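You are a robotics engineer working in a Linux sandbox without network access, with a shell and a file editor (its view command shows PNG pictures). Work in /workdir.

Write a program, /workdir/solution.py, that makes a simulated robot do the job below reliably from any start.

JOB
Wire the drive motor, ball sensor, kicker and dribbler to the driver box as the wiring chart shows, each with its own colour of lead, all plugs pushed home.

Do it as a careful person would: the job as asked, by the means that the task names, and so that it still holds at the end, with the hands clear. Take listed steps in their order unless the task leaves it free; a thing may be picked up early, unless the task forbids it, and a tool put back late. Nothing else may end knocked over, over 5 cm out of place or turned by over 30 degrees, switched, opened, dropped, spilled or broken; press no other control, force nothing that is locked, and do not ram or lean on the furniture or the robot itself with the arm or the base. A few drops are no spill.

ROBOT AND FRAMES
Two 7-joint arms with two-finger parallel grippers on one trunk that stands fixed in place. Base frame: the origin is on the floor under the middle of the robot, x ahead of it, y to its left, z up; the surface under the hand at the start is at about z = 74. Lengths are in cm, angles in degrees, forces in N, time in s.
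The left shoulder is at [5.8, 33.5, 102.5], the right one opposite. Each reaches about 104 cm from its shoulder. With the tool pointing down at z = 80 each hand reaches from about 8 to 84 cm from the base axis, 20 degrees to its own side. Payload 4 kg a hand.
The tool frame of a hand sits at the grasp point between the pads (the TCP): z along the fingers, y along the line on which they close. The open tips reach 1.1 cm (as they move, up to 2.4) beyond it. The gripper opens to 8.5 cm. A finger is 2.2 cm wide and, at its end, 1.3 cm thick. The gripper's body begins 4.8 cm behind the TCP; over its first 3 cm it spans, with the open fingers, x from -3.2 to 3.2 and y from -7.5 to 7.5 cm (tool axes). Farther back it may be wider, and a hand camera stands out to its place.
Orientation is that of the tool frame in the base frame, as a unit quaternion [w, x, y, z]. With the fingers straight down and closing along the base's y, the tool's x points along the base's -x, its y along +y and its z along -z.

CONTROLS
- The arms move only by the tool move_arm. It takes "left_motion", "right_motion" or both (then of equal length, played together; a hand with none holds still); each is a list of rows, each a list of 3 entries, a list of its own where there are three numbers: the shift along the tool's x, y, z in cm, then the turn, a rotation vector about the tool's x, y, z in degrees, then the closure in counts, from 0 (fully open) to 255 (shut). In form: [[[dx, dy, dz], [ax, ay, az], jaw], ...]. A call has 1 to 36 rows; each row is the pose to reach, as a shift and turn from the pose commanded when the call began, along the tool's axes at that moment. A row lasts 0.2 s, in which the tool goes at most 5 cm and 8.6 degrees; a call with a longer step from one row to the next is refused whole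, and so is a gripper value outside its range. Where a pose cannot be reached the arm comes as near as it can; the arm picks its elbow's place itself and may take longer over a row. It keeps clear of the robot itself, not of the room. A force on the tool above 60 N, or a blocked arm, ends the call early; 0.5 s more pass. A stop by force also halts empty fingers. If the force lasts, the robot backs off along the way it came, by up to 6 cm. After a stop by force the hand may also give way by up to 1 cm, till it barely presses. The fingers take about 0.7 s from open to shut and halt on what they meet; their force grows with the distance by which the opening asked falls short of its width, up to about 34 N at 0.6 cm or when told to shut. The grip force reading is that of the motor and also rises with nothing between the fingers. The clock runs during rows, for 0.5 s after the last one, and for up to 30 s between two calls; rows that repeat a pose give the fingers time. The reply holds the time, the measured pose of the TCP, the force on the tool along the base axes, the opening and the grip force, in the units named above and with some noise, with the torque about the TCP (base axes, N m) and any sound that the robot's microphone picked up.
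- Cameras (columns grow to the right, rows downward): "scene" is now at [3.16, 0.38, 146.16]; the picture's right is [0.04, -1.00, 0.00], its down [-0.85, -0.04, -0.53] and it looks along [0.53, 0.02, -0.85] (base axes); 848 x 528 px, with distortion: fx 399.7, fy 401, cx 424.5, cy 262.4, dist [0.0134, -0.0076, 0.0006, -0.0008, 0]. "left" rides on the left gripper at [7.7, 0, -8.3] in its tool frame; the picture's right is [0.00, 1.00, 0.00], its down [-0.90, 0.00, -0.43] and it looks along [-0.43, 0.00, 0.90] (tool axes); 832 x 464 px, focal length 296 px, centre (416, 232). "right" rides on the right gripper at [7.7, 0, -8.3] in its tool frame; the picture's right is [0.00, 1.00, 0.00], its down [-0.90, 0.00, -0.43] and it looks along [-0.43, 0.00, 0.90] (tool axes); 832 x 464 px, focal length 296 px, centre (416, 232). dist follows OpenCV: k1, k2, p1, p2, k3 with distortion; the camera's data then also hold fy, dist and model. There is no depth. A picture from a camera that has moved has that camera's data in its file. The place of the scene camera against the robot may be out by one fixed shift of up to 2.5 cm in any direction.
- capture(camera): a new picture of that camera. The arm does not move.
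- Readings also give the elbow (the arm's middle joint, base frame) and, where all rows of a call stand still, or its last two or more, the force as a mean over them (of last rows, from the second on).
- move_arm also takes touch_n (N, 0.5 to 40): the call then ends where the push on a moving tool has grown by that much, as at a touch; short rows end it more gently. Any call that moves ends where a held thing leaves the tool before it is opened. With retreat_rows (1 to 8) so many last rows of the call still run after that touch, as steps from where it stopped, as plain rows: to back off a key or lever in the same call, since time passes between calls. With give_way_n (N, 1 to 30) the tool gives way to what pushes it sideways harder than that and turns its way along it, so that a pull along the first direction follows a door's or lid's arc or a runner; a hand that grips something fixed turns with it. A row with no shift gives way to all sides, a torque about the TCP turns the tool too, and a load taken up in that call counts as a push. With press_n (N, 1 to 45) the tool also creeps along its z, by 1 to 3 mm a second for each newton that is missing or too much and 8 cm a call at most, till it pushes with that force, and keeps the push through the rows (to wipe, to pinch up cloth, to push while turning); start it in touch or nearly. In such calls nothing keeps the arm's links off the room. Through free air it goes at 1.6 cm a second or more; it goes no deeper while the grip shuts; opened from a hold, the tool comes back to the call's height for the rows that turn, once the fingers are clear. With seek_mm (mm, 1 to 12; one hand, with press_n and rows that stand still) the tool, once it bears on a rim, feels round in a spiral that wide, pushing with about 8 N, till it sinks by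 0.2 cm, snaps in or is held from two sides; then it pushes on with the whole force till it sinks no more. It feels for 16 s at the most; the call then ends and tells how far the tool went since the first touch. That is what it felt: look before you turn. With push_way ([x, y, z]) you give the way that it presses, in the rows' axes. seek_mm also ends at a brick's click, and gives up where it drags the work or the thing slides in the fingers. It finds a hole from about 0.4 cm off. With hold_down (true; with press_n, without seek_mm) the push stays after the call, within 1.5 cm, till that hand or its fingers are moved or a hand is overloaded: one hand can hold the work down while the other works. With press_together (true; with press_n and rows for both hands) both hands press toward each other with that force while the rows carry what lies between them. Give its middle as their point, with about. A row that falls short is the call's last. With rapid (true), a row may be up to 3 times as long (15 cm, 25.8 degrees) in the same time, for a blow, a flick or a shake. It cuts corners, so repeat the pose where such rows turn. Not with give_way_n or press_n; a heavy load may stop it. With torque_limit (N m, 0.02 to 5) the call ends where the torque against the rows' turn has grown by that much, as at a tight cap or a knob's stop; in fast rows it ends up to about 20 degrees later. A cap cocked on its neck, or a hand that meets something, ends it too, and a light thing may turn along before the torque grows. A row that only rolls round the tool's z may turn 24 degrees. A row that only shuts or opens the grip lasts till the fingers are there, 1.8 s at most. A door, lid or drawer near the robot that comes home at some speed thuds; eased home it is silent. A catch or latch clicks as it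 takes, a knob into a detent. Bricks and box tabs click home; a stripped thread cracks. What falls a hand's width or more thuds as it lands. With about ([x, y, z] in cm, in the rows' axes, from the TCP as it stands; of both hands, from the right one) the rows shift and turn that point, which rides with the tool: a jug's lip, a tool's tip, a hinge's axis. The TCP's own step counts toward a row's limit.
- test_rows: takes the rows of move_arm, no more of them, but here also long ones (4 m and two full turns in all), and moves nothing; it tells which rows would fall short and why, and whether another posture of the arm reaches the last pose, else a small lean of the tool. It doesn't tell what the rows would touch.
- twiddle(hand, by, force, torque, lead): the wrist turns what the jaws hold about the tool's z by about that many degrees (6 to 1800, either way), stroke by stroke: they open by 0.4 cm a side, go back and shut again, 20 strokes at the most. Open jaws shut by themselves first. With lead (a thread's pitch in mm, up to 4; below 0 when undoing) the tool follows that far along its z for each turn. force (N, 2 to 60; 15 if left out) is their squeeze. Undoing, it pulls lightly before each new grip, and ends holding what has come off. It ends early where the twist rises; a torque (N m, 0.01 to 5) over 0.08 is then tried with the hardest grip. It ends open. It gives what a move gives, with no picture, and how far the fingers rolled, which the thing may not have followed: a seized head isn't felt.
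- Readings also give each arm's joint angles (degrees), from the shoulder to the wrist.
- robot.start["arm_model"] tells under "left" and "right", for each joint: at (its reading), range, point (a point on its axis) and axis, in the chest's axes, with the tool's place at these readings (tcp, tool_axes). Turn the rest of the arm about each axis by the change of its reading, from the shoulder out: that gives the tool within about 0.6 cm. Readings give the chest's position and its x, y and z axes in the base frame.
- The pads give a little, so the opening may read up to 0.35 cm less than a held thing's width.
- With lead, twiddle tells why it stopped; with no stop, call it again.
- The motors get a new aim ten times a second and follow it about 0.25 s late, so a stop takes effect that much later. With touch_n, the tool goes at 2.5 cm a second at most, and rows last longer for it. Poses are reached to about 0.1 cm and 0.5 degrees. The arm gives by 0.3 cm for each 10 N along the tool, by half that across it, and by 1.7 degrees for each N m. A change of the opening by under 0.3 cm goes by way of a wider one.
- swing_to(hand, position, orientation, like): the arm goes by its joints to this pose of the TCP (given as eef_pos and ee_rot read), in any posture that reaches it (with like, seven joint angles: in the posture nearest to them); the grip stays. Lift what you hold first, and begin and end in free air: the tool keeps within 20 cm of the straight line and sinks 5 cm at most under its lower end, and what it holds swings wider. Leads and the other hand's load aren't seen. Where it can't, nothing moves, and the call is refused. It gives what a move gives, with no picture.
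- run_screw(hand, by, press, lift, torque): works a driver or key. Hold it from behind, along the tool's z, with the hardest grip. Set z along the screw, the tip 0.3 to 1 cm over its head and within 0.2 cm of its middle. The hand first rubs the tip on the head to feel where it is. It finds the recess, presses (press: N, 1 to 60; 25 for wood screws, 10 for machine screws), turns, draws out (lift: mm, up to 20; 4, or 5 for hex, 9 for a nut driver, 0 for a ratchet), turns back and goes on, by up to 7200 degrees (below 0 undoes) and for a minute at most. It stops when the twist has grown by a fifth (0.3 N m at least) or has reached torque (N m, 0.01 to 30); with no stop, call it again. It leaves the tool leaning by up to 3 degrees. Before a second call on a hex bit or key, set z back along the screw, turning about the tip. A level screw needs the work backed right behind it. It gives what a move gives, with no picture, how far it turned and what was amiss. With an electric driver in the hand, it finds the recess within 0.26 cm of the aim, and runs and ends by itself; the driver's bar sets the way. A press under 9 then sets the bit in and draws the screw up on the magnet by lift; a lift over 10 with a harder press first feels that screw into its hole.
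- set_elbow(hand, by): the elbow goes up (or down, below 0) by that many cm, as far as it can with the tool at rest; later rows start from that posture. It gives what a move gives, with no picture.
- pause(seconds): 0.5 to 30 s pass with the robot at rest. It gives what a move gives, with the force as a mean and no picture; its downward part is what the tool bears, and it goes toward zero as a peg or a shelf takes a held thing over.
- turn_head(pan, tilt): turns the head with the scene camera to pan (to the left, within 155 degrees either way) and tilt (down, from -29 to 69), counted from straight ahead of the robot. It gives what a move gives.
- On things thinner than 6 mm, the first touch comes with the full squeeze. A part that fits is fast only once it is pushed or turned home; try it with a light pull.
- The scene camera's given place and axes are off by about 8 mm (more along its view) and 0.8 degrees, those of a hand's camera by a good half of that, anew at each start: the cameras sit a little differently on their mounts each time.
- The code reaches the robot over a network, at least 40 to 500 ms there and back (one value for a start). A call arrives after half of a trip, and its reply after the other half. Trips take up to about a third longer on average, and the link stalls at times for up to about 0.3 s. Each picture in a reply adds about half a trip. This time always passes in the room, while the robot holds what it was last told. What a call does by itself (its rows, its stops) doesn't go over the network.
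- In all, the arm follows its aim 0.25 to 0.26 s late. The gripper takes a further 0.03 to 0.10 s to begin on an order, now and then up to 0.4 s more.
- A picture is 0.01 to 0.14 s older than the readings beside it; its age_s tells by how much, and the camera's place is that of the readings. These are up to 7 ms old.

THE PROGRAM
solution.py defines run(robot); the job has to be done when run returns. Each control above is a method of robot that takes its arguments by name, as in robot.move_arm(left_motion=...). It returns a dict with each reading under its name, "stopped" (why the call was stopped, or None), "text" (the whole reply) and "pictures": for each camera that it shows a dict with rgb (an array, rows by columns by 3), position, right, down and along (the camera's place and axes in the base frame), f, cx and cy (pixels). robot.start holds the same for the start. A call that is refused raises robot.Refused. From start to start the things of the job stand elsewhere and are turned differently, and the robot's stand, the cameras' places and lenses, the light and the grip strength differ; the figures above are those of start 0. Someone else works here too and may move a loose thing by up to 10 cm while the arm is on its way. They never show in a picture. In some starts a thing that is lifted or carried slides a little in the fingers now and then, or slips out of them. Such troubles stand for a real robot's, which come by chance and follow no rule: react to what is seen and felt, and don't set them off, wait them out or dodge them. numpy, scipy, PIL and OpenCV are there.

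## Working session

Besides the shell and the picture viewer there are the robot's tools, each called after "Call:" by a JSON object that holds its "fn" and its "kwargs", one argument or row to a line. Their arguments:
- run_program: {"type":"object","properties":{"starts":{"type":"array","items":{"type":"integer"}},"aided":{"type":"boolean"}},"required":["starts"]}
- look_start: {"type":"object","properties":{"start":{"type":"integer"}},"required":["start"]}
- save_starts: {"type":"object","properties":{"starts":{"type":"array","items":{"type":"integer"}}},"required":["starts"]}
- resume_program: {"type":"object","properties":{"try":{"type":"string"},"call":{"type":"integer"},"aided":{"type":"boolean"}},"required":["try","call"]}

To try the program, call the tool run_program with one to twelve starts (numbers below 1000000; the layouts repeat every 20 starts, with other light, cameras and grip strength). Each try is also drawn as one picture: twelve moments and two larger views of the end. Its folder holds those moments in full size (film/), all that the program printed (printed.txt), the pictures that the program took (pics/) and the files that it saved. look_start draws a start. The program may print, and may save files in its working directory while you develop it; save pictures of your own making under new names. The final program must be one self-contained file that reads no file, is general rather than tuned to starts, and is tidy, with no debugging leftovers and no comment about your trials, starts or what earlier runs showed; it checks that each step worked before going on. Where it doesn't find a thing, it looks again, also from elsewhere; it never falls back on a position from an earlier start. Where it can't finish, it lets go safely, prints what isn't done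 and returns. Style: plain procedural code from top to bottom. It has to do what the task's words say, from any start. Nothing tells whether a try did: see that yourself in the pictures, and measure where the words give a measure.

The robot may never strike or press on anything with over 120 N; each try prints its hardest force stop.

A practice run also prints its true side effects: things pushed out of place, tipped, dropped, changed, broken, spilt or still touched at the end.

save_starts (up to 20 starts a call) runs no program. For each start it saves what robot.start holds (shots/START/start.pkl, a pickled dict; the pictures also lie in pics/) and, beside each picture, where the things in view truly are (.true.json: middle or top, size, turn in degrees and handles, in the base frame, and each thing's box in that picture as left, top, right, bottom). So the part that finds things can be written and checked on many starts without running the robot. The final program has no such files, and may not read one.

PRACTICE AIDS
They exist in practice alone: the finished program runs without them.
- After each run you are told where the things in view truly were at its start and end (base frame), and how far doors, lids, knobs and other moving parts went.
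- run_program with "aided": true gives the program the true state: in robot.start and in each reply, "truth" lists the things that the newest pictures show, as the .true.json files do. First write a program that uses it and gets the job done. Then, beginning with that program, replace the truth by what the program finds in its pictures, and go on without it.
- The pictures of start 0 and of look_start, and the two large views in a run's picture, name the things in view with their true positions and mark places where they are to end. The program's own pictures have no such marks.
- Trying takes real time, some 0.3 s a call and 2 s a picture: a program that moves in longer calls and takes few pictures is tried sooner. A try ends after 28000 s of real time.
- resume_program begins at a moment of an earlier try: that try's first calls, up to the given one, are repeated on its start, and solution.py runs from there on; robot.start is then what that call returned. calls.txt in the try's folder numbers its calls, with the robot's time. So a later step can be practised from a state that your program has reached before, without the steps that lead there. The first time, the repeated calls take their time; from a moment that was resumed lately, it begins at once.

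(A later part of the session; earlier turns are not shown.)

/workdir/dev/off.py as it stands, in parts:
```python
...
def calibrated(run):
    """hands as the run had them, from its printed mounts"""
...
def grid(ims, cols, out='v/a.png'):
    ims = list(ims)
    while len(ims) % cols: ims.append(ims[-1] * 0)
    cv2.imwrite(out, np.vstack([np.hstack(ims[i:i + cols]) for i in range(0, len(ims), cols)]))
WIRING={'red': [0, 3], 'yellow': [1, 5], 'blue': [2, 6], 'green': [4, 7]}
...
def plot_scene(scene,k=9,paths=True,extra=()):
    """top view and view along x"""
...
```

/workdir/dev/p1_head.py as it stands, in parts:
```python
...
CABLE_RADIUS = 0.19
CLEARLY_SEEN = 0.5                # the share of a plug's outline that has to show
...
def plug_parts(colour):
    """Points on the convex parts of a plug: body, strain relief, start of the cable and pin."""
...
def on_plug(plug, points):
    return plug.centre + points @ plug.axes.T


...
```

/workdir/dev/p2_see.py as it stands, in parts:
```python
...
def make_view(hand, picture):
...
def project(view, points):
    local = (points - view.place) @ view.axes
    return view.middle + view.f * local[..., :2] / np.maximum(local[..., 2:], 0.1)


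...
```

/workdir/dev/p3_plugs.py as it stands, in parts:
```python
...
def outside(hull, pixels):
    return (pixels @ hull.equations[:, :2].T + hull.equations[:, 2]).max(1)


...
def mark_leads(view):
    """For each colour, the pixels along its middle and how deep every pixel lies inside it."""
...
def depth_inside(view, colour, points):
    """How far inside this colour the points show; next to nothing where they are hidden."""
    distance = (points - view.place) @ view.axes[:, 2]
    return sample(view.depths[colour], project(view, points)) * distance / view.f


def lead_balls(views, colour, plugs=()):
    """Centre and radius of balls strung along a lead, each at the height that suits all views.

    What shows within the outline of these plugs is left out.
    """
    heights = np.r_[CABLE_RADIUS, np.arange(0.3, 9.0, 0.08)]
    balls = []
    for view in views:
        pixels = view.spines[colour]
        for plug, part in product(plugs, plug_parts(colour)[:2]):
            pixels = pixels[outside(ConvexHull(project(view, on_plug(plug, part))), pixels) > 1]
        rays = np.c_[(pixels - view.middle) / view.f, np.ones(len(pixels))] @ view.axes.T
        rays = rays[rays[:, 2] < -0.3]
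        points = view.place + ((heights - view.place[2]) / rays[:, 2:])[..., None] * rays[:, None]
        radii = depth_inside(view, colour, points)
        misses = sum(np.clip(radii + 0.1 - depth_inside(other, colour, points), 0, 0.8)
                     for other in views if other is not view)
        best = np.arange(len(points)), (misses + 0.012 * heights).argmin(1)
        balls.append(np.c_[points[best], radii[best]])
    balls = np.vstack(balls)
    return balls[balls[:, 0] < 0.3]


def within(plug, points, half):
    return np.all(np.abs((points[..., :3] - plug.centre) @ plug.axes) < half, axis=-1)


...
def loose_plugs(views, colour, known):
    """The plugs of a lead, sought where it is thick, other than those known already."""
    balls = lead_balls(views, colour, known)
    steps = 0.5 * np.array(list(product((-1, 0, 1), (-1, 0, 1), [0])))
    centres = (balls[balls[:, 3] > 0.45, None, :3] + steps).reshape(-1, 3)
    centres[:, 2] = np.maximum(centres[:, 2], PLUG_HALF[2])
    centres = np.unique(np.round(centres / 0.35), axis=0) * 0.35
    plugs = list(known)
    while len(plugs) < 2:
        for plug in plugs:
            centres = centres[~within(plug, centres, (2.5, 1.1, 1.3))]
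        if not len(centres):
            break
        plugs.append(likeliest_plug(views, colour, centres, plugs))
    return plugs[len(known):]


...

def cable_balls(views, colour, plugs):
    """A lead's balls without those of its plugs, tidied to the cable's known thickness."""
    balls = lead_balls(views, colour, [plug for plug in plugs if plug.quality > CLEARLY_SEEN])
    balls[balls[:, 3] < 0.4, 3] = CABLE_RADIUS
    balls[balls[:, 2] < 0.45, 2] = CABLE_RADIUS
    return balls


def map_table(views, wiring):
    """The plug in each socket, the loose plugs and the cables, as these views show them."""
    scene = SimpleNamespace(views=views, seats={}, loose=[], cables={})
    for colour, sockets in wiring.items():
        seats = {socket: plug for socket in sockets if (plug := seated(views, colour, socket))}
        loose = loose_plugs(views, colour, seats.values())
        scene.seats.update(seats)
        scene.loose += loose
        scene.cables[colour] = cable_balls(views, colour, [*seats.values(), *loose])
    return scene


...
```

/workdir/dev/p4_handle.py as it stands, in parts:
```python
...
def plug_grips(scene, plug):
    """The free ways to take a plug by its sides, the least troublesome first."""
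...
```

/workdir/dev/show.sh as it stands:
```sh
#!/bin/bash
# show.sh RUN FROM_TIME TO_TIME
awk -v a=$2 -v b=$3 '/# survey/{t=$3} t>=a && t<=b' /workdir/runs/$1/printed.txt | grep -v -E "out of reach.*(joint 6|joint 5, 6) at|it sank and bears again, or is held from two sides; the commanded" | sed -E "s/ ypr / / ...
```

View /workdir/v/a.png

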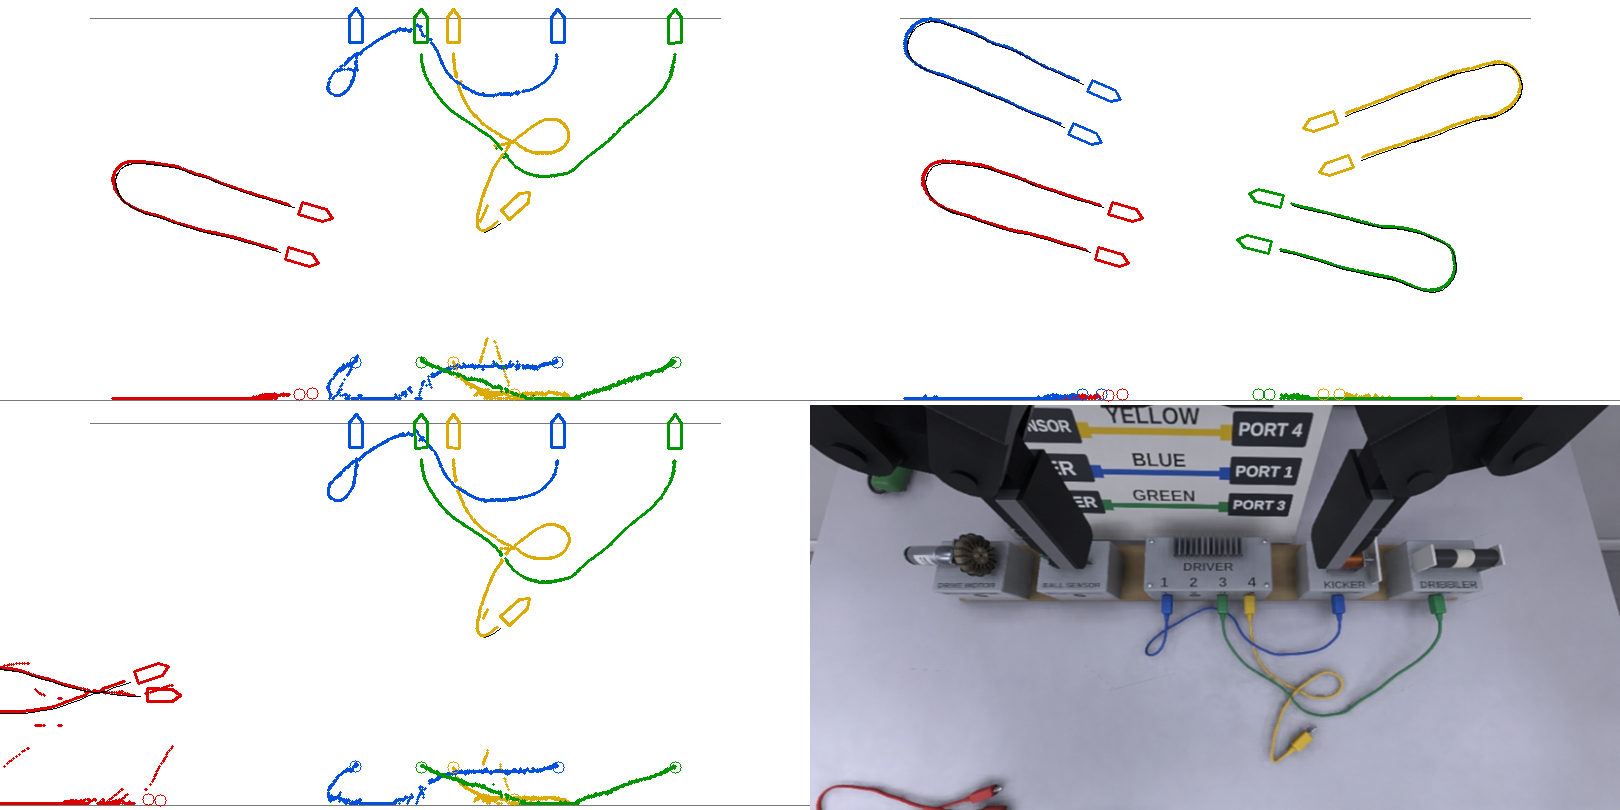

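```bash
cd /workdir; python3 - <<'E'
p='dev/p3_plugs.py'; s=open(p).read()
old=s[s.index('def lead_balls'):s.index('def within')]
new='''def balls_at(view, colour, pixels, heights):
    """Centre and radius of what shows at these pixels, were it at these heights."""
    rays = (np.c_[(pixels - view.middle) / view.f, np.ones(len(pixels))] @ view.axes.T)[:, None]
    centres = view.place + rays * (heights[..., None] - view.place[2]) / rays[..., 2:].clip(-9, -0.2)
    return np.dstack([centres, depth_inside(view, colour, centres)])


def lead_balls(views, colour, plugs):
    """For each view, balls strung along a lead, each at the height that suits the others best.

    What shows within the outline of these plugs is left out.
    """
    heights = np.r_[CABLE_RADIUS, np.arange(0.3, 9.0, 0.08)]
    strings = []
    for view in views:
        pixels = view.spines[colour]
        for plug, part in product(plugs, plug_parts(colour)[:2]):
            pixels = pixels[outside(ConvexHull(project(view, on_plug(plug, part))), pixels) > 1]
        balls = balls_at(view, colour, pixels, heights)
        misses = sum(np.clip(balls[..., 3] + 0.1 - depth_inside(other, colour, balls[..., :3]), 0, 0.8)
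                     for other in views if other is not view)
        balls = balls[np.arange(len(balls)), (misses + 0.012 * heights).argmin(1)]
        strings.append(balls[balls[:, 0] < 0.3])
    return strings


'''
s=s.replace(old,new)
old=s[s.index('def cable_balls'):s.index('def map_table')]
new='''def cable_balls(views, colour, plugs):
    """Balls along a cable. One that no second view bears out takes the height of one nearby."""
    strings = lead_balls(views, colour, [plug for plug in plugs if plug.quality > CLEARLY_SEEN])
    trees = [KDTree(string[:, :3]) for string in strings]
    agreed = [sum(tree.query(string[:, :3])[0] < 0.3 for tree in trees) > 1 for string in strings]
    balls = [np.vstack([string[sure] for string, sure in zip(strings, agreed)])]
    for view, string, sure in zip(views, strings, agreed):
        pixels = project(view, string[~sure, :3])
        nearest = KDTree(project(view, balls[0][:, :3])).query(pixels, distance_upper_bound=15)[1]
        heights = np.r_[balls[0][:, 2], CABLE_RADIUS][nearest, None]
        balls.append(balls_at(view, colour, pixels, heights)[:, 0])
    balls = np.vstack(balls)
    balls[balls[:, 3] < 0.4, 3] = CABLE_RADIUS
    balls[balls[:, 2] < 0.45, 2] = CABLE_RADIUS
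    return balls[balls[:, 0] < 0.3]


'''
s=s.replace(old,new)
s=s.replace("    balls = lead_balls(views, colour, known)\n","    balls = np.vstack(lead_balls(views, colour, known))\n")
open(p,'w').write(s)
E
cat >> dev/off.py <<'E'
def surveys(run):
    """(time, pic indices) of each survey"""
    out=[]; ks=[]
    for l in open(f'runs/{run}/printed.txt'):
        if '# pic' in l: ks.append(int(l.split()[2]))
        if '# survey' in l: out.append((float(l.split()[2]),ks[-3:]))
    return out
def views_of(hands,pics,ks): return [mark_leads(make_view(hands[pics[k].cam],pics[k].pic)) for k in ks]
def photo(pics,k,size=(810,405)): return cv2.resize(pics[k].pic['rgb'][::-1,::-1,::-1],size,interpolation=cv2.INTER_AREA)
E
cat > /tmp/t13.py <<'E'
exec(open('/workdir/dev/off.py').read())
import time
for run in sys.argv[1:]:
  hands,log,pics=calibrated(run); print(run)
  for t,ks in surveys(run)[:26]:
    t0=time.time()
    scene=map_table(views_of(hands,pics,ks),WIRING)
    print(' ',t,ks,len(scene.seats),' '.join('%s(%.0f,%.0f)%s:%d'%(p.colour[0],*p.centre[:2],'' if p.quality>.5 else '?',len(plug_grips(scene,p))) for p in scene.loose),round(time.time()-t0,1),flush=True)
E
(python3 /tmp/t13.py 013_start5 013_start6 013_start0 > /tmp/o1 2>&1 &  python3 /tmp/t13.py 013_start3 013_start9 > /tmp/o2 2>&1; wait); cat /tmp/o1 /tmp/o2
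```

```text
013_start5
  129.8 [15, 16, 17] 0 r(-27,12):60 r(-22,10):57 y(-11,-12):57 y(-16,-14):60 b(-13,15):57 b(-8,13):57 g(-20,-6):57 g(-25,-5):57 3.6
  199.3 [21, 22, 23] 1 r(-27,12):60 r(-22,10):57 y(-11,-12):57 y(-16,-14):57 b(-13,15):57 b(-8,13):57 g(-25,-5):57 3.4
  255.9 [25, 26, 27] 1 r(-27,12):60 r(-22,10):57 y(-25,-21):30 y(-16,-15):57 b(-13,15):57 b(-8,13):57 g(-25,-5):57 3.5
  285.2 [29, 30, 31] 1 r(-27,12):60 r(-22,10):57 y(-25,-21):9 y(-16,-15):57 b(-8,13):57 b(-13,15):57 g(-25,-5):57 3.4
  352.6 [35, 36, 37] 2 r(-27,12):60 r(-22,10):60 y(-25,-21):18 b(-13,15):60 b(-8,13):54 g(-25,-5):57 3.1
  431.7 [39, 40, 41] 2 r(-27,12):60 r(-22,10):0 y(-25,-21):24 b(-24,-0):57 b(-20,5):0 g(-25,-5):57 3.0
  509.3 [45, 46, 47] 3 r(-27,12):57 r(-22,10):57 y(-25,-21):27 b(-31,-4):57 g(-25,-5):57 3.0
  586.8 [51, 52, 53] 4 r(-27,12):57 r(-22,10):57 y(-25,-21):27 g(-25,-5):57 2.8
  706.9 [58, 59, 60] 4 r(-27,12):60 r(-22,10):57 y(-21,-12):5 g(-25,-5):51 2.8
  780.3 [64, 65, 66] 5 r(-27,12):57 r(-22,10):57 y(-21,-12):31 2.6
  837.7 [68, 69, 70] 5 r(-26,15):44 r(-29,17):51 y(-21,-12):31 2.6
  874.9 [72, 73, 74] 5 r(-26,15):48 r(-29,17):54 y(-21,-12):0 2.6
  938.8 [76, 77, 78] 5 r(-28,29):0 r(-30,27):0 y(-21,-12):18 2.6
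  974.9 [80, 81, 82] 5 r(-28,29):0 r(-30,27):0 y(-21,-12):6 2.6
013_start6
  129.1 [15, 16, 17] 0 r(-20,15):52 r(-24,18):9 y(-9,-1):57 y(-5,-4):51 b(-20,1):57 b(-15,2):57 g(-24,-12):57 g(-19,-11):3 3.7
  197.2 [22, 23, 24] 1 r(-24,18):0 r(-20,15):57 y(-9,-1):57 b(-20,1):57 b(-15,2):57 g(-24,-12):57 g(-19,-11):0 3.2
  257.6 [28, 29, 30] 2 r(-20,15):57 r(-24,18):0 b(-15,2):0 b(-17,2):0 g(-26,-11):57 g(-23,4):12 3.2
  328.0 [34, 35, 36] 3 r(-20,15):54 r(-24,18):6 b(-15,2):0 b(-17,2):0 g(-22,5):0 2.9
  360.7 [37, 38, 39] 3 r(-20,15):55 r(-24,18):3 b(-15,2):0 b(-17,2):0 g(-22,5):2 3.1
  403.0 [41, 42, 43] 3 r(-20,15):57 r(-24,18):3 b(-15,2):0 b(-17,2):0 g(-22,5):0 3.0
  481.2 [47, 48, 49] 4 r(-24,19):57 b(-17,8):0 b(-12,12):0 g(-22,5):2 2.8
  583.1 [53, 54, 55] 5 b(-17,8):0 b(-12,12):0 g(-22,5):2 2.6
  631.5 [57, 58, 59] 5 b(-15,15):0 b(-17,8):0 g(-22,5):0 2.6
  692.9 [61, 62, 63] 5 b(-12,29):57 b(-13,15):0 g(-21,8):0 2.6
  753.0 [67, 68, 69] 6 b(-12,13):0 g(-22,6):6 2.6
  814.5 [71, 72, 73] 6 b(-14,22):0 g(-22,7):0 2.5
  851.7 [75, 76, 77] 6 b(-14,22):0 g(-22,7):0 2.5
  887.9 [79, 80, 81] 6 b(-14,22):0 g(-22,7):0 2.4
  934.2 [83, 84, 85] 6 b(-14,22):0 g(-20,1):9 2.6
  978.1 [87, 88, 89] 6 b(-14,22):0 g(-17,-4):0 2.5
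  1002.1 [90, 91, 92] 6 b(-14,22):0 g(-17,-4):0 2.7
  1057.5 [94, 95, 96] 6 b(-15,13):3 g(-18,-4):0 2.4
  1105.4 [98, 99, 100] 6 b(-15,13):12 g(-18,-4):0 2.6
  1132.5 [102, 103, 104] 6 b(-15,13):6 g(-18,-4):0 2.7
  1179.6 [106, 107, 108] 6 b(-17,-0):0 g(-20,-9):57 3.1
  1251.0 [112, 113, 114] 7 b(-18,3):0 2.8
  1306.7 [116, 117, 118] 7 b(-23,-2):57 2.7
  1372.7 [122, 123, 124] 8  3.0
013_start0
  134.8 [15, 16, 17] 0 r(-23,5):57 r(-18,6):57 y(-8,-16):57 y(-13,-14):18 b(-8,7):57 b(-3,9):0 g(-8,-1):57 g(-14,-0):57 3.8
  200.9 [21, 22, 23] 1 r(-19,-2):0 r(-16,0):0 y(-13,-14):9 y(-8,-16):18 b(-2,7):36 g(-8,-1):57 g(-14,-0):0 3.8
  257.8 [27, 28, 29] 2 r(-16,0):0 r(-19,-2):6 y(-13,-14):5 y(-8,-16):4 g(-8,-1):57 g(-14,-0):0 4.2
  331.4 [33, 34, 35] 3 r(-16,0):25 r(-19,-2):19 y(-13,-14):0 y(-8,-16):0 g(-14,-6):57 4.7
  391.4 [39, 40, 41] 4 r(-16,0):28 r(-19,-2):19 y(-8,-16):0 y(-13,-14):0 4.1
  473.6 [45, 46, 47] 5 r(-19,-0):57 y(-8,-16):0 y(-13,-14):0 3.9
  531.9 [51, 52, 53] 6 y(-8,-16):0 y(-13,-14):0 3.7
  586.2 [55, 56, 57] 6 y(-8,-16):12 y(-26,-18):57 3.5
  680.0 [62, 63, 64] 6 y(-28,-16):57 y(-8,-12):57 4.1
  745.6 [68, 69, 70] 7 y(-28,-15):57 3.8
  808.9 [74, 75, 76] 8  2.5
013_start3
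  144.8 [15, 16, 17] 0 r(-18,4):57 r(-23,3):57 y(-3,-5):0 y(-8,-7):57 b(-6,8):57 b(-11,5):57 g(-22,-7):57 g(-17,-7):57 3.7
  201.3 [21, 22, 23] 1 r(-18,4):24 r(-23,3):57 y(-3,-5):0 y(-8,-7):57 b(-9,1):57 g(-22,-7):57 g(-17,-7):57 3.6
  257.3 [27, 28, 29] 2 r(-25,1):57 r(-17,-0):0 y(-4,-5):0 y(-8,-7):57 g(-23,-7):57 g(-17,-7):0 3.2
  370.9 [34, 35, 36] 2 r(-26,-0):0 r(-17,-1):0 y(-4,-2):0 y(-7,-0):0 g(-23,-7):57 g(-17,-4):24 2.9
  436.7 [38, 39, 40] 2 r(-27,-2):0 r(-13,-4)?:0 y(-5,-1):0 y(-3,-3):0 g(-23,-7):57 g(-12,-6):20 3.2
  504.0 [44, 45, 46] 3 r(-27,-2):0 r(-12,-5):0 y(-5,-1):0 y(-3,-3):0 g(-5,-7):57 2.8
  534.7 [48, 49, 50] 3 r(-27,-2):0 r(-12,-5):0 y(-5,-1):0 y(-3,-3):0 g(-5,-7):57 2.9
  561.6 [52, 53, 54] 3 r(-27,-2):0 r(-12,-5):0 y(-5,-1):0 y(-4,-3)?:0 g(-5,-7):57 2.8
  590.1 [56, 57, 58] 3 r(-27,-2):0 r(-12,-5):0 y(-5,-1):0 y(-3,-3):0 g(-5,-7):57 2.8
  647.5 [60, 61, 62] 3 r(-28,-1):0 r(-22,4):0 y(-9,2):0 y(-4,-3):0 g(-5,-7):57 2.8
  695.1 [64, 65, 66] 2 r(-28,-1):4 r(-21,4):0 y(-7,-1):0 y(-7,-3):0 b(-10,-13):0 g(-9,-11):0 2.9
  744.5 [68, 69, 70] 2 r(-28,-1):42 r(-21,4):0 y(-6,-3):0 y(-6,-1):0 b(-13,-19):57 g(-7,-12):57 3.1
  804.0 [74, 75, 76] 3 r(-28,-1):42 r(-21,4):0 y(-6,-1):0 y(-6,-3):0 b(-6,-25):41 3.1
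  863.4 [80, 81, 82] 4 r(-28,-1):47 r(-21,4):0 y(-6,-1):0 y(-6,-3):0 2.9
  911.0 [84, 85, 86] 4 r(-21,4):50 r(-28,-1):57 y(-10,9):57 y(-8,-2):0 3.0
  1022.7 [91, 92, 93] 4 r(-28,-1):57 r(-20,5):57 y(-8,10):57 y(-8,-2):0 2.8
  1090.1 [97, 98, 99] 5 r(-27,-0):57 y(-12,2):6 y(-5,11):56 2.8
  1202.9 [104, 105, 106] 5 r(-26,2):57 y(-12,2):0 y(-9,10):57 3.0
  1260.3 [110, 111, 112] 6 r(-25,4):57 y(-12,2):6 2.9
  1312.7 [115, 116, 117] 6 r(-25,4):57 y(-12,2):0 2.7
  1357.9 [119, 120, 121] 6 r(-25,5):0 y(-21,4):57 2.5
  1436.5 [127, 128, 129] 7 r(-21,2):53 2.6
  1487.2 [131, 132, 133] 7 r(-20,15):57 2.4
  1546.5 [137, 138, 139] 8  2.2
013_start9
  157.8 [15, 16, 17] 0 r(-27,2):57 r(-22,3):57 y(-11,-9):57 y(-7,-6):24 b(-6,19):6 b(-2,16):0 g(-7,-17):6 g(-12,-18):57 3.5
  235.7 [21, 22, 23] 1 r(-27,2):57 r(-22,3):57 y(-11,-9):57 y(-7,-6):24 b(-2,16):0 b(-6,19):6 g(-3,-18):54 3.5
  311.5 [27, 28, 29] 2 r(-27,2):57 r(-22,3):57 y(-7,-6):57 y(-13,-11):6 b(-6,19):15 b(-2,16):0 3.2
  381.3 [33, 34, 35] 3 r(-27,2):57 r(-22,3):57 y(-14,-8):0 b(-2,16):0 b(-6,19):12 3.0
  474.3 [39, 40, 41] 4 r(-27,2):57 y(-14,-8):0 b(-2,16):0 b(-6,19):6 3.3
  548.2 [43, 44, 45] 4 r(-27,2):57 y(-14,-8):0 b(-11,20):57 b(-5,19):39 3.1
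  622.8 [49, 50, 51] 5 r(-26,2):57 y(-14,-8):0 b(-5,12):57 3.0
  697.6 [55, 56, 57] 6 r(-26,2):57 y(-14,-8):0 2.7
  777.9 [59, 60, 61] 6 r(-29,9):57 y(-13,-8):0 2.6
  843.4 [63, 64, 65] 6 r(-29,9):57 y(-13,-8):0 3.0
  905.0 [67, 68, 69] 6 r(-29,14):57 y(-13,-8):0 3.0
  964.4 [71, 72, 73] 6 r(-29,24):57 y(-13,-8):0 2.7
  1027.4 [75, 76, 77] 6 r(-30,29):57 y(-13,-8):0 3.1
  1090.5 [79, 80, 81] 6 r(-30,29):57 y(-14,-8):0 3.5
  1157.9 [83, 84, 85] 6 r(-29,35):57 y(-14,-8):0 2.9
  1246.2 [89, 90, 91] 7 y(-14,-8):0 2.8
  1285.3 [93, 94, 95] 7 y(-14,-8):0 4.1
  1312.1 [96, 97, 98] 7 y(-14,-8):0 3.6
  1371.4 [100, 101, 102] 7 y(-16,2):45 3.7
  1439.8 [106, 107, 108] 8  3.3
```

```bash
cd /workdir; cat > dev/sc.py <<'E'
# sc.py RUN k0 [k0...]  : map + photo for surveys starting at picture k0
exec(open('/workdir/dev/off.py').read())
ims=[]
args=sys.argv[1:]
for a in args:
    if '_' in a: hands,log,pics=calibrated(a); continue
    ks=[int(x) for x in a.split(',')]
    if len(ks)==1: ks=[ks[0],ks[0]+1,ks[0]+2]
    scene=map_table(views_of(hands,pics,ks),WIRING)
    print(a,' '.join('%s(%.0f,%.0f)%s:%d'%(p.colour[0],*p.centre[:2],'' if p.quality>.5 else '?',len(plug_grips(scene,p))) for p in scene.loose))
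    ims+= [plot_scene(scene),photo(pics,ks[0])]
grid(ims,2)
E
python3 dev/sc.py 013_start6 15 28 47
```

```text
15 r(-20,15):52 r(-24,18):9 y(-9,-1):57 y(-5,-4):51 b(-20,1):57 b(-15,2):57 g(-24,-12):57 g(-19,-11):3
28 r(-20,15):57 r(-24,18):0 b(-15,2):0 b(-17,2):0 g(-26,-11):57 g(-23,4):12
47 r(-24,19):57 b(-17,8):0 b(-12,12):0 g(-22,5):2
```

View /workdir/v/a.png

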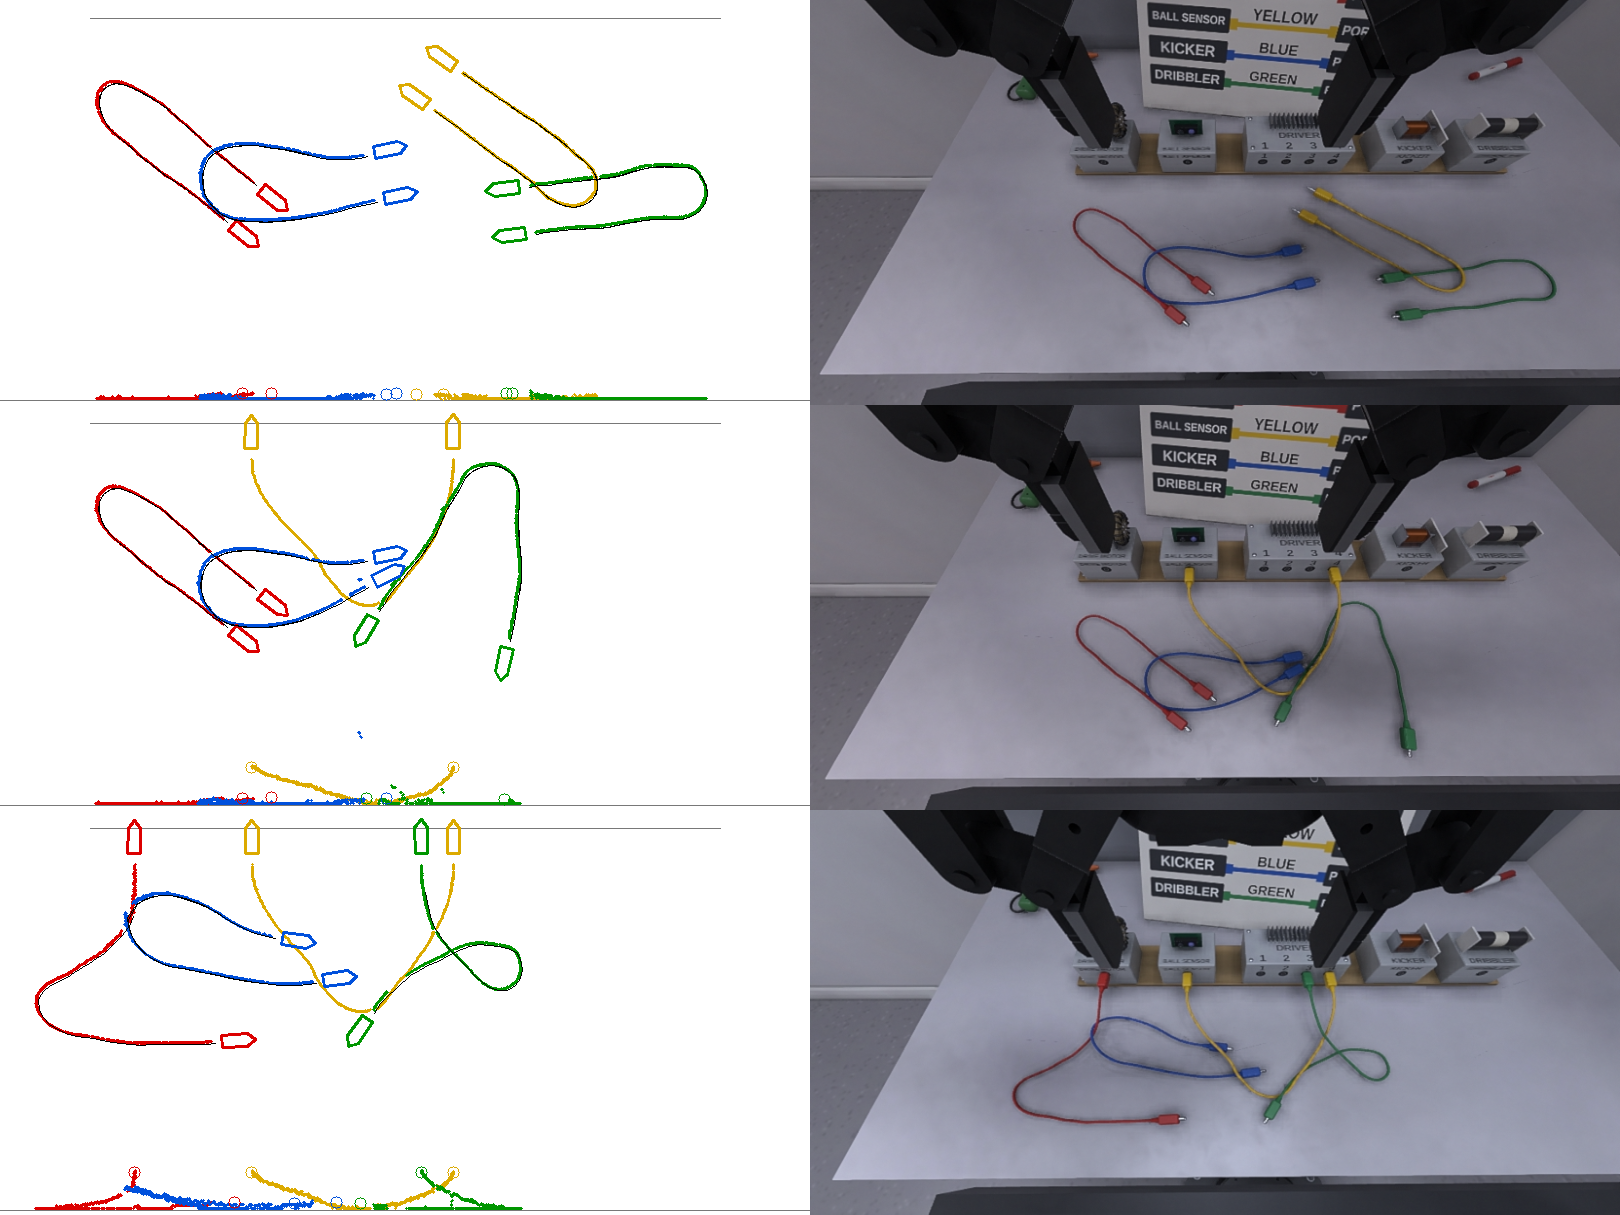

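```bash
cd /workdir; python3 dev/sc.py 013_start6 57 67 75 ; cp v/a.png v/b.png; python3 dev/sc.py 013_start6 90 102 112; dev/show.sh 013_start6 580 1310 | grep -v -E "# (down|first|hold|pushed|seat)|snap|^      "
```

```text
57 b(-15,15):0 b(-17,8):0 g(-22,5):0
67 b(-12,13):0 g(-22,6):6
75 b(-14,22):0 g(-22,7):0
90 b(-14,22):0 g(-17,-4):0
102 b(-15,13):6 g(-18,-4):0
112 b(-18,3):0
  # survey 583.1 {0: np.float64(-0.01), 1: np.float64(0.04), 3: np.float64(-0.05), 4: np.float64(-0.04), 5: np.float64(0.01)} 
drag_free blue with the right hand None [-16.  22.   0.]
  # step False 5.49 [-12.4, 12.14, 0.79] {[-11.49, 17.51, 2.37], [-104.44, 0.0, 0.0], 1.6, 0.34, 0.63, [-11.49, 17.51, 0.21], 5.53, [-13.58, 17.02, 0.0]}
(p56 c287)   # cable grip [-11.17, 18.52, 2.37] [-107.01, 0.0, 0.0] 0.81 6.57
  # gap 0.31 [-0.4, -0.1, 0.8]
  # dragged True [-15.98, 22.06, 4.42] 0.31 [0.4, -0.3, 0.8]
(p57 c302) (p58 c304) (p59 c306)   # survey 631.5 {0: np.float64(0.02), 1: np.float64(0.04), 3: np.float64(-0.02), 4: np.float64(-0.05), 5: np.float64(-0.01)} 
drag_free blue with the left hand None [-18.  44.   0.]
  # step True 5.72 [-15.39, 14.88, 0.79] {[-14.16, 30.94, 2.37], [-59.57, 0.0, 0.0], 1.6, 1.32, 1.05, [-14.16, 30.94, 0.19], 16.48, [-15.98, 27.64, 0.0]}
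(p60 c315)   # cable grip [-13.54, 29.23, 2.37] [-77.94, 0.0, 0.0] 1.2 14.64
  # gap 0.3 [-0.1, -0.2, 0.7]
  # dragged True [-18.34, 43.97, 4.23] 0.3 [2.3, 0.1, 0.1]
(p61 c330) (p62 c333) (p63 c335)   # survey 692.9 {0: np.float64(0.06), 1: np.float64(0.1), 3: np.float64(0.02), 4: np.float64(-0.0), 5: np.float64(0.01)} 
plug_in blue with the left hand 2 None
  # step True 1.65 [-12.26, 29.35, 0.64] {[-12.53, 29.54, 2.56], [-35.49, 3.91, 0.0], 3.0, 1.4, 0.18
(p64 c339)   # close blue [-12.25, 29.32, 0.66] [-35.3, 0.0, 3.0] q 1.00 blue [-12.23, 29.31, 0.66] ypr [-35.2, -0.0, 2.7] q 1.00
  # grip {[-12.5, 29.5, 2.56], [-35.24, 4.03, 0.0], 3.0, 1.38, 0.18
  # gap 1.42 [0.2, 0.5, -0.5]
(p67 c360) (p68 c362) (p69 c364)   # survey 753.0 {0: np.float64(0.07), 1: np.float64(0.08), 2: np.float64(-0.01), 3: np.float64(0.03), 4: np.float64(0.01), 5: np.float64
drag_free blue with the right hand None [-16.  28.   0.]
  # step False 6.78 [-12.46, 12.71, 0.73] {[-20.16, 20.25, 2.37], [-96.41, 0.0, 0.0], 1.6, 0.52, 0.89, [-20.16, 20.25, 0.66], 11.53, [-13.91, 16.67, 0.0]}
(p70 c377)   # cable grip [-20.12, 20.17, 2.37] [-94.74, 0.0, 0.0] 0.47 11.49
  # gap 0.2 [-0.1, 0.2, -0.1]
  # dragged True [-16.02, 28.05, 4.35] 0.2 [-0.4, -0.1, 0.1]
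(p71 c390) (p72 c392) (p73 c394)   # survey 814.5 {0: np.float64(0.03), 1: np.float64(0.04), 2: np.float64(-0.04), 3: np.float64(-0.02), 4: np.float64(-0.04), 5: np.float
drag_free green with the right hand None [-14. -18.   0.]
  # step False 7.68 [-21.94, 6.58, 0.78] {[-13.63, -8.54, 2.55], [82.69, 12.0, 0.0], 1.6, 0.49, 1.46, [-13.57, -8.05, 0.19], 17.44, [-18.88, -1.25, 0.0]}
(p74 c398)   # cable grip [-13.71, -8.89, 2.55] [80.74, 12.0, 0.0] 0.64 17.82
  # gap 0.12 [0.1, -0.1, -0.5]
  # FAILED
(p75 c410) (p76 c412) (p77 c414)   # survey 851.7 {0: np.float64(0.01), 1: np.float64(0.04), 2: np.float64(-0.05), 3: np.float64(-0.02), 4: np.float64(-0.05), 5: np.float
drag_free green with the right hand None [ -8. -18.   0.]
  # step False 8.73 [-21.96, 6.66, 0.75] {[-14.6, -11.13, 2.37], [48.33, 0.0, 0.0], 1.6, 0.84, 1.3, [-14.6, -11.13, 0.19], 20.68, [-18.41, -0.13, 0.0]}
(p78 c418)   # cable grip [-14.12, -10.08, 2.37] [71.95, 0.0, 0.0] 0.85 19.58
  # gap 0.16 [0.5, 0.3, 0.3]
  # FAILED
(p79 c430) (p80 c432) (p81 c434)   # survey 887.9 {0: np.float64(0.02), 1: np.float64(0.03), 2: np.float64(-0.04), 3: np.float64(-0.03), 4: np.float64(-0.04), 5: np.float
drag_free green with the right hand None [-14. -18.   0.]
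  # step False 9.85 [-21.94, 6.63, 0.71] {[-13.71, -8.8, 2.55], [83.96, 12.0, 0.0], 1.6, 0.46, 1.48, [-13.66, -8.31, 0.19], 17.63, [-18.96, -1.08, 0.0]}
  # 437 right hand out of reach: row 1
(p82 c439)   # cable grip [-13.8, -9.15, 2.37] [78.75, 0.0, 0.0] 0.77 18.5
  # gap 0.27 [-0.4, -0.6, 0.7]
  # dragged True [-14.05, -18.08, 4.52] 0.27 [-0.3, 0.6, 0.0]
(p83 c454) (p84 c456) (p85 c458)   # survey 934.2 {0: np.float64(0.01), 1: np.float64(0.03), 2: np.float64(-0.06), 3: np.float64(-0.03), 4: np.float64(-0.05), 5: np.float
drag_free green with the right hand None [-12. -22.   0.]
  # step False 6.44 [-20.06, 0.97, 0.75] {[-10.79, -11.25, 2.37], [-76.69, 0.0, 0.0], 1.6, 0.62, 1.03, [-10.79, -11.25, 0.19], 16.22}
(p86 c463)   # cable grip [-10.77, -11.23, 2.37] [-76.41, 0.0, 0.0] 0.56 16.18
  # gap 0.29 [-0.9, 1.3, 1.0]
  # dragged True [-11.9, -22.15, 4.39] 0.29 [-0.1, 0.8, 0.9]
(p87 c476) (p88 c478) (p89 c480)   # survey 978.1 {0: np.float64(0.0), 1: np.float64(0.02), 2: np.float64(-0.06), 3: np.float64(-0.02), 4: np.float64(-0.02), 5: np.float6
drag_free green with the right hand None [-14. -24.   0.]
  # step False 6.9 [-17.29, -4.06, 0.79] {[-8.94, -14.84, 2.55], [132.59, 12.0, 0.0], 1.6, 0.4, 1.23, [-9.28, -14.47, 0.19], 13.36, [-15.28, -10.7, 0.0]}
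  # 483 right hand out of reach: row 7 (row 7: joint 6, 7 at its end (1 is at the shoulder); short by 1.8 cm and 7.0 degrees)
  # FAILED
(p90 c488) (p91 c490) (p92 c492)   # survey 1002.1 {0: np.float64(0.01), 1: np.float64(0.04), 2: np.float64(-0.05), 3: np.float64(-0.02), 4: np.float64(-0.02), 5: np.floa
drag_free blue with the right hand None [-12.  -4.   0.]
  # step False 8.73 [-13.72, 22.41, 0.75] {[-19.94, 9.18, 9.25], [-142.04, 0.0, 0.0], 1.6, 0.88, 3.63, [-19.94, 9.18, 7.78], 21.53, [-13.6, 17.47, 0.0]}
(p93 c498)   # cable grip [-20.0, 9.14, 9.07] [-143.78, 0.0, 0.0] 0.88 21.3
  # gap 0.25 [-0.4, -0.4, -0.2]
  # dragged True [-12.16, -4.14, 10.82] 0.25 [0.4, -0.9, -0.2]
(p94 c513) (p95 c515) (p96 c517)   # survey 1057.5 {0: np.float64(0.01), 1: np.float64(0.04), 2: np.float64(-0.06), 3: np.float64(-0.03), 4: np.float64(-0.03), 5: np.floa
plug_in blue with the right hand 6 None
  # step True 4.62 [-15.29, 12.79, 0.94] {[-15.24, 12.65, 3.2], [112.44, -1.24, 0.0], 3.0, 0.03, 2.18
(p97 c527)   # close blue [-15.27, 12.76, 0.93] [111.1, 8.7, -3.7] q 0.72 blue [-15.26, 12.72, 0.93] ypr [111.0, 8.8, -4.9] q 0.73
  # grip None
  # FAILED
(p98 c532) (p99 c534) (p100 c536)   # survey 1105.4 {0: np.float64(0.03), 1: np.float64(0.05), 2: np.float64(-0.04), 3: np.float64(-0.01), 4: np.float64(-0.01), 5: np.flo
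plug_in blue with the right hand 6 None
  # step True 5.33 [-15.3, 12.78, 0.9] {[-15.25, 12.65, 3.15], [112.09, -1.58, 0.0], 3.0, 0.15, 1.71
(p101 c541)   # close blue [-15.3, 12.74, 0.92] [112.1, 6.0, 9.0] q 0.73 blue [-15.29, 12.69, 0.93] ypr [112.0, 5.9, 9.6] q 0.76
  # grip None
  # FAILED
(p102 c546) (p103 c548) (p104 c550)   # survey 1132.5 {0: np.float64(0.02), 1: np.float64(0.03), 2: np.float64(-0.05), 3: np.float64(-0.03), 4: np.float64(-0.03), 5: np.f
drag_free blue with the right hand None [-16. -10.   0.]
  # step True 6.68 [-15.29, 12.8, 0.86] {[-11.12, 1.46, 2.37], [80.11, 0.0, 0.0], 1.6, 0.76, 0.8, [-11.12, 1.46, 0.19], 12.34, [-14.67, 2.27, 0.0]}
(p105 c554)   # cable grip [-11.12, 1.9, 2.37] [89.44, 0.0, 0.0] 0.62 11.94
  # gap 0.29 [0.2, 0.2, 0.8]
  # dragged True [-15.89, -10.14, 4.48] 0.29 [0.1, -0.4, 0.5]
(p106 c567) (p107 c569) (p108 c571)   # survey 1179.6 {0: np.float64(0.05), 1: np.float64(0.06), 2: np.float64(-0.03), 3: np.float64(0.02), 4: np.float64(-0.0), 5: np.flo
plug_in green with the right hand 7 None
  # step True 1.76 [-20.31, -8.61, 0.75] {[-19.82, -8.52, 2.63], [189.88, 9.02, 0.0], 3.0, 1.05, 0.0
(p109 c577)   # close green [-20.33, -8.66, 0.65] [-170.4, 1.0, -1.1] q 0.93 green [-20.34, -8.7, 0.65] ypr [-170.2, 1.0, -0.8] q 1.00
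  # grip {[-19.83, -8.61, 2.63], [189.79, 8.95, 0.0], 3.0, 1.08, 0.0
  # gap 1.4 [-1.4, 0.4, 0.0]
(p112 c602) (p113 c605) (p114 c607)   # survey 1251.0 {0: np.float64(0.06), 1: np.float64(0.06), 2: np.float64(-0.03), 3: np.float64(0.0), 4: np.float64(0.01), 5: np.floa
drag_free blue with the right hand None [-20. -10.   0.]
  # step True 5.12 [-18.51, 2.55, 0.75] {[-14.16, 2.08, 2.37], [174.44, 0.0, 0.0], 1.6, 0.69, 0.48, [-14.16, 2.08, 0.72], 4.37, [-18.72, -5.82, 0.0]}
(p115 c612)   # cable grip [-13.94, 1.99, 2.37] [174.26, 0.0, 0.0] 0.74 4.57
  # gap 0.2 [0.7, -0.3, -0.2]
  # dragged True [-19.91, -10.11, 4.32] 0.2 [0.1, 0.5, 0.0]
(p116 c629) (p117 c632) (p118 c634)   # survey 1306.7 {0: np.float64(0.02), 1: np.float64(0.03), 2: np.float64(-0.04), 3: np.float64(-0.01), 4: np.float64(-0.02), 5: np.f
plug_in blue with the right hand 6 None
  # step True 2.06 [-23.0, -2.3, 0.74] {[-22.43, -2.11, 2.66], [198.97, 11.7, 0.0], 3.0, 1.96, 0.0
(p119 c640)   # close blue [-22.99, -2.34, 0.69] [-160.9, -0.4, -0.5] q 0.79 blue [-22.95, -2.4, 0.69] ypr [-161.0, -0.4, -0.4] q 1.00
  # grip {[-22.41, -2.21, 2.65], [199.04, 10.39, 0.0], 3.0, 1.88, 0.0
  # gap 1.41 [0.0, 0.2, 0.6]
(p122 c663) (p123 c665) (p124 c667) 
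```

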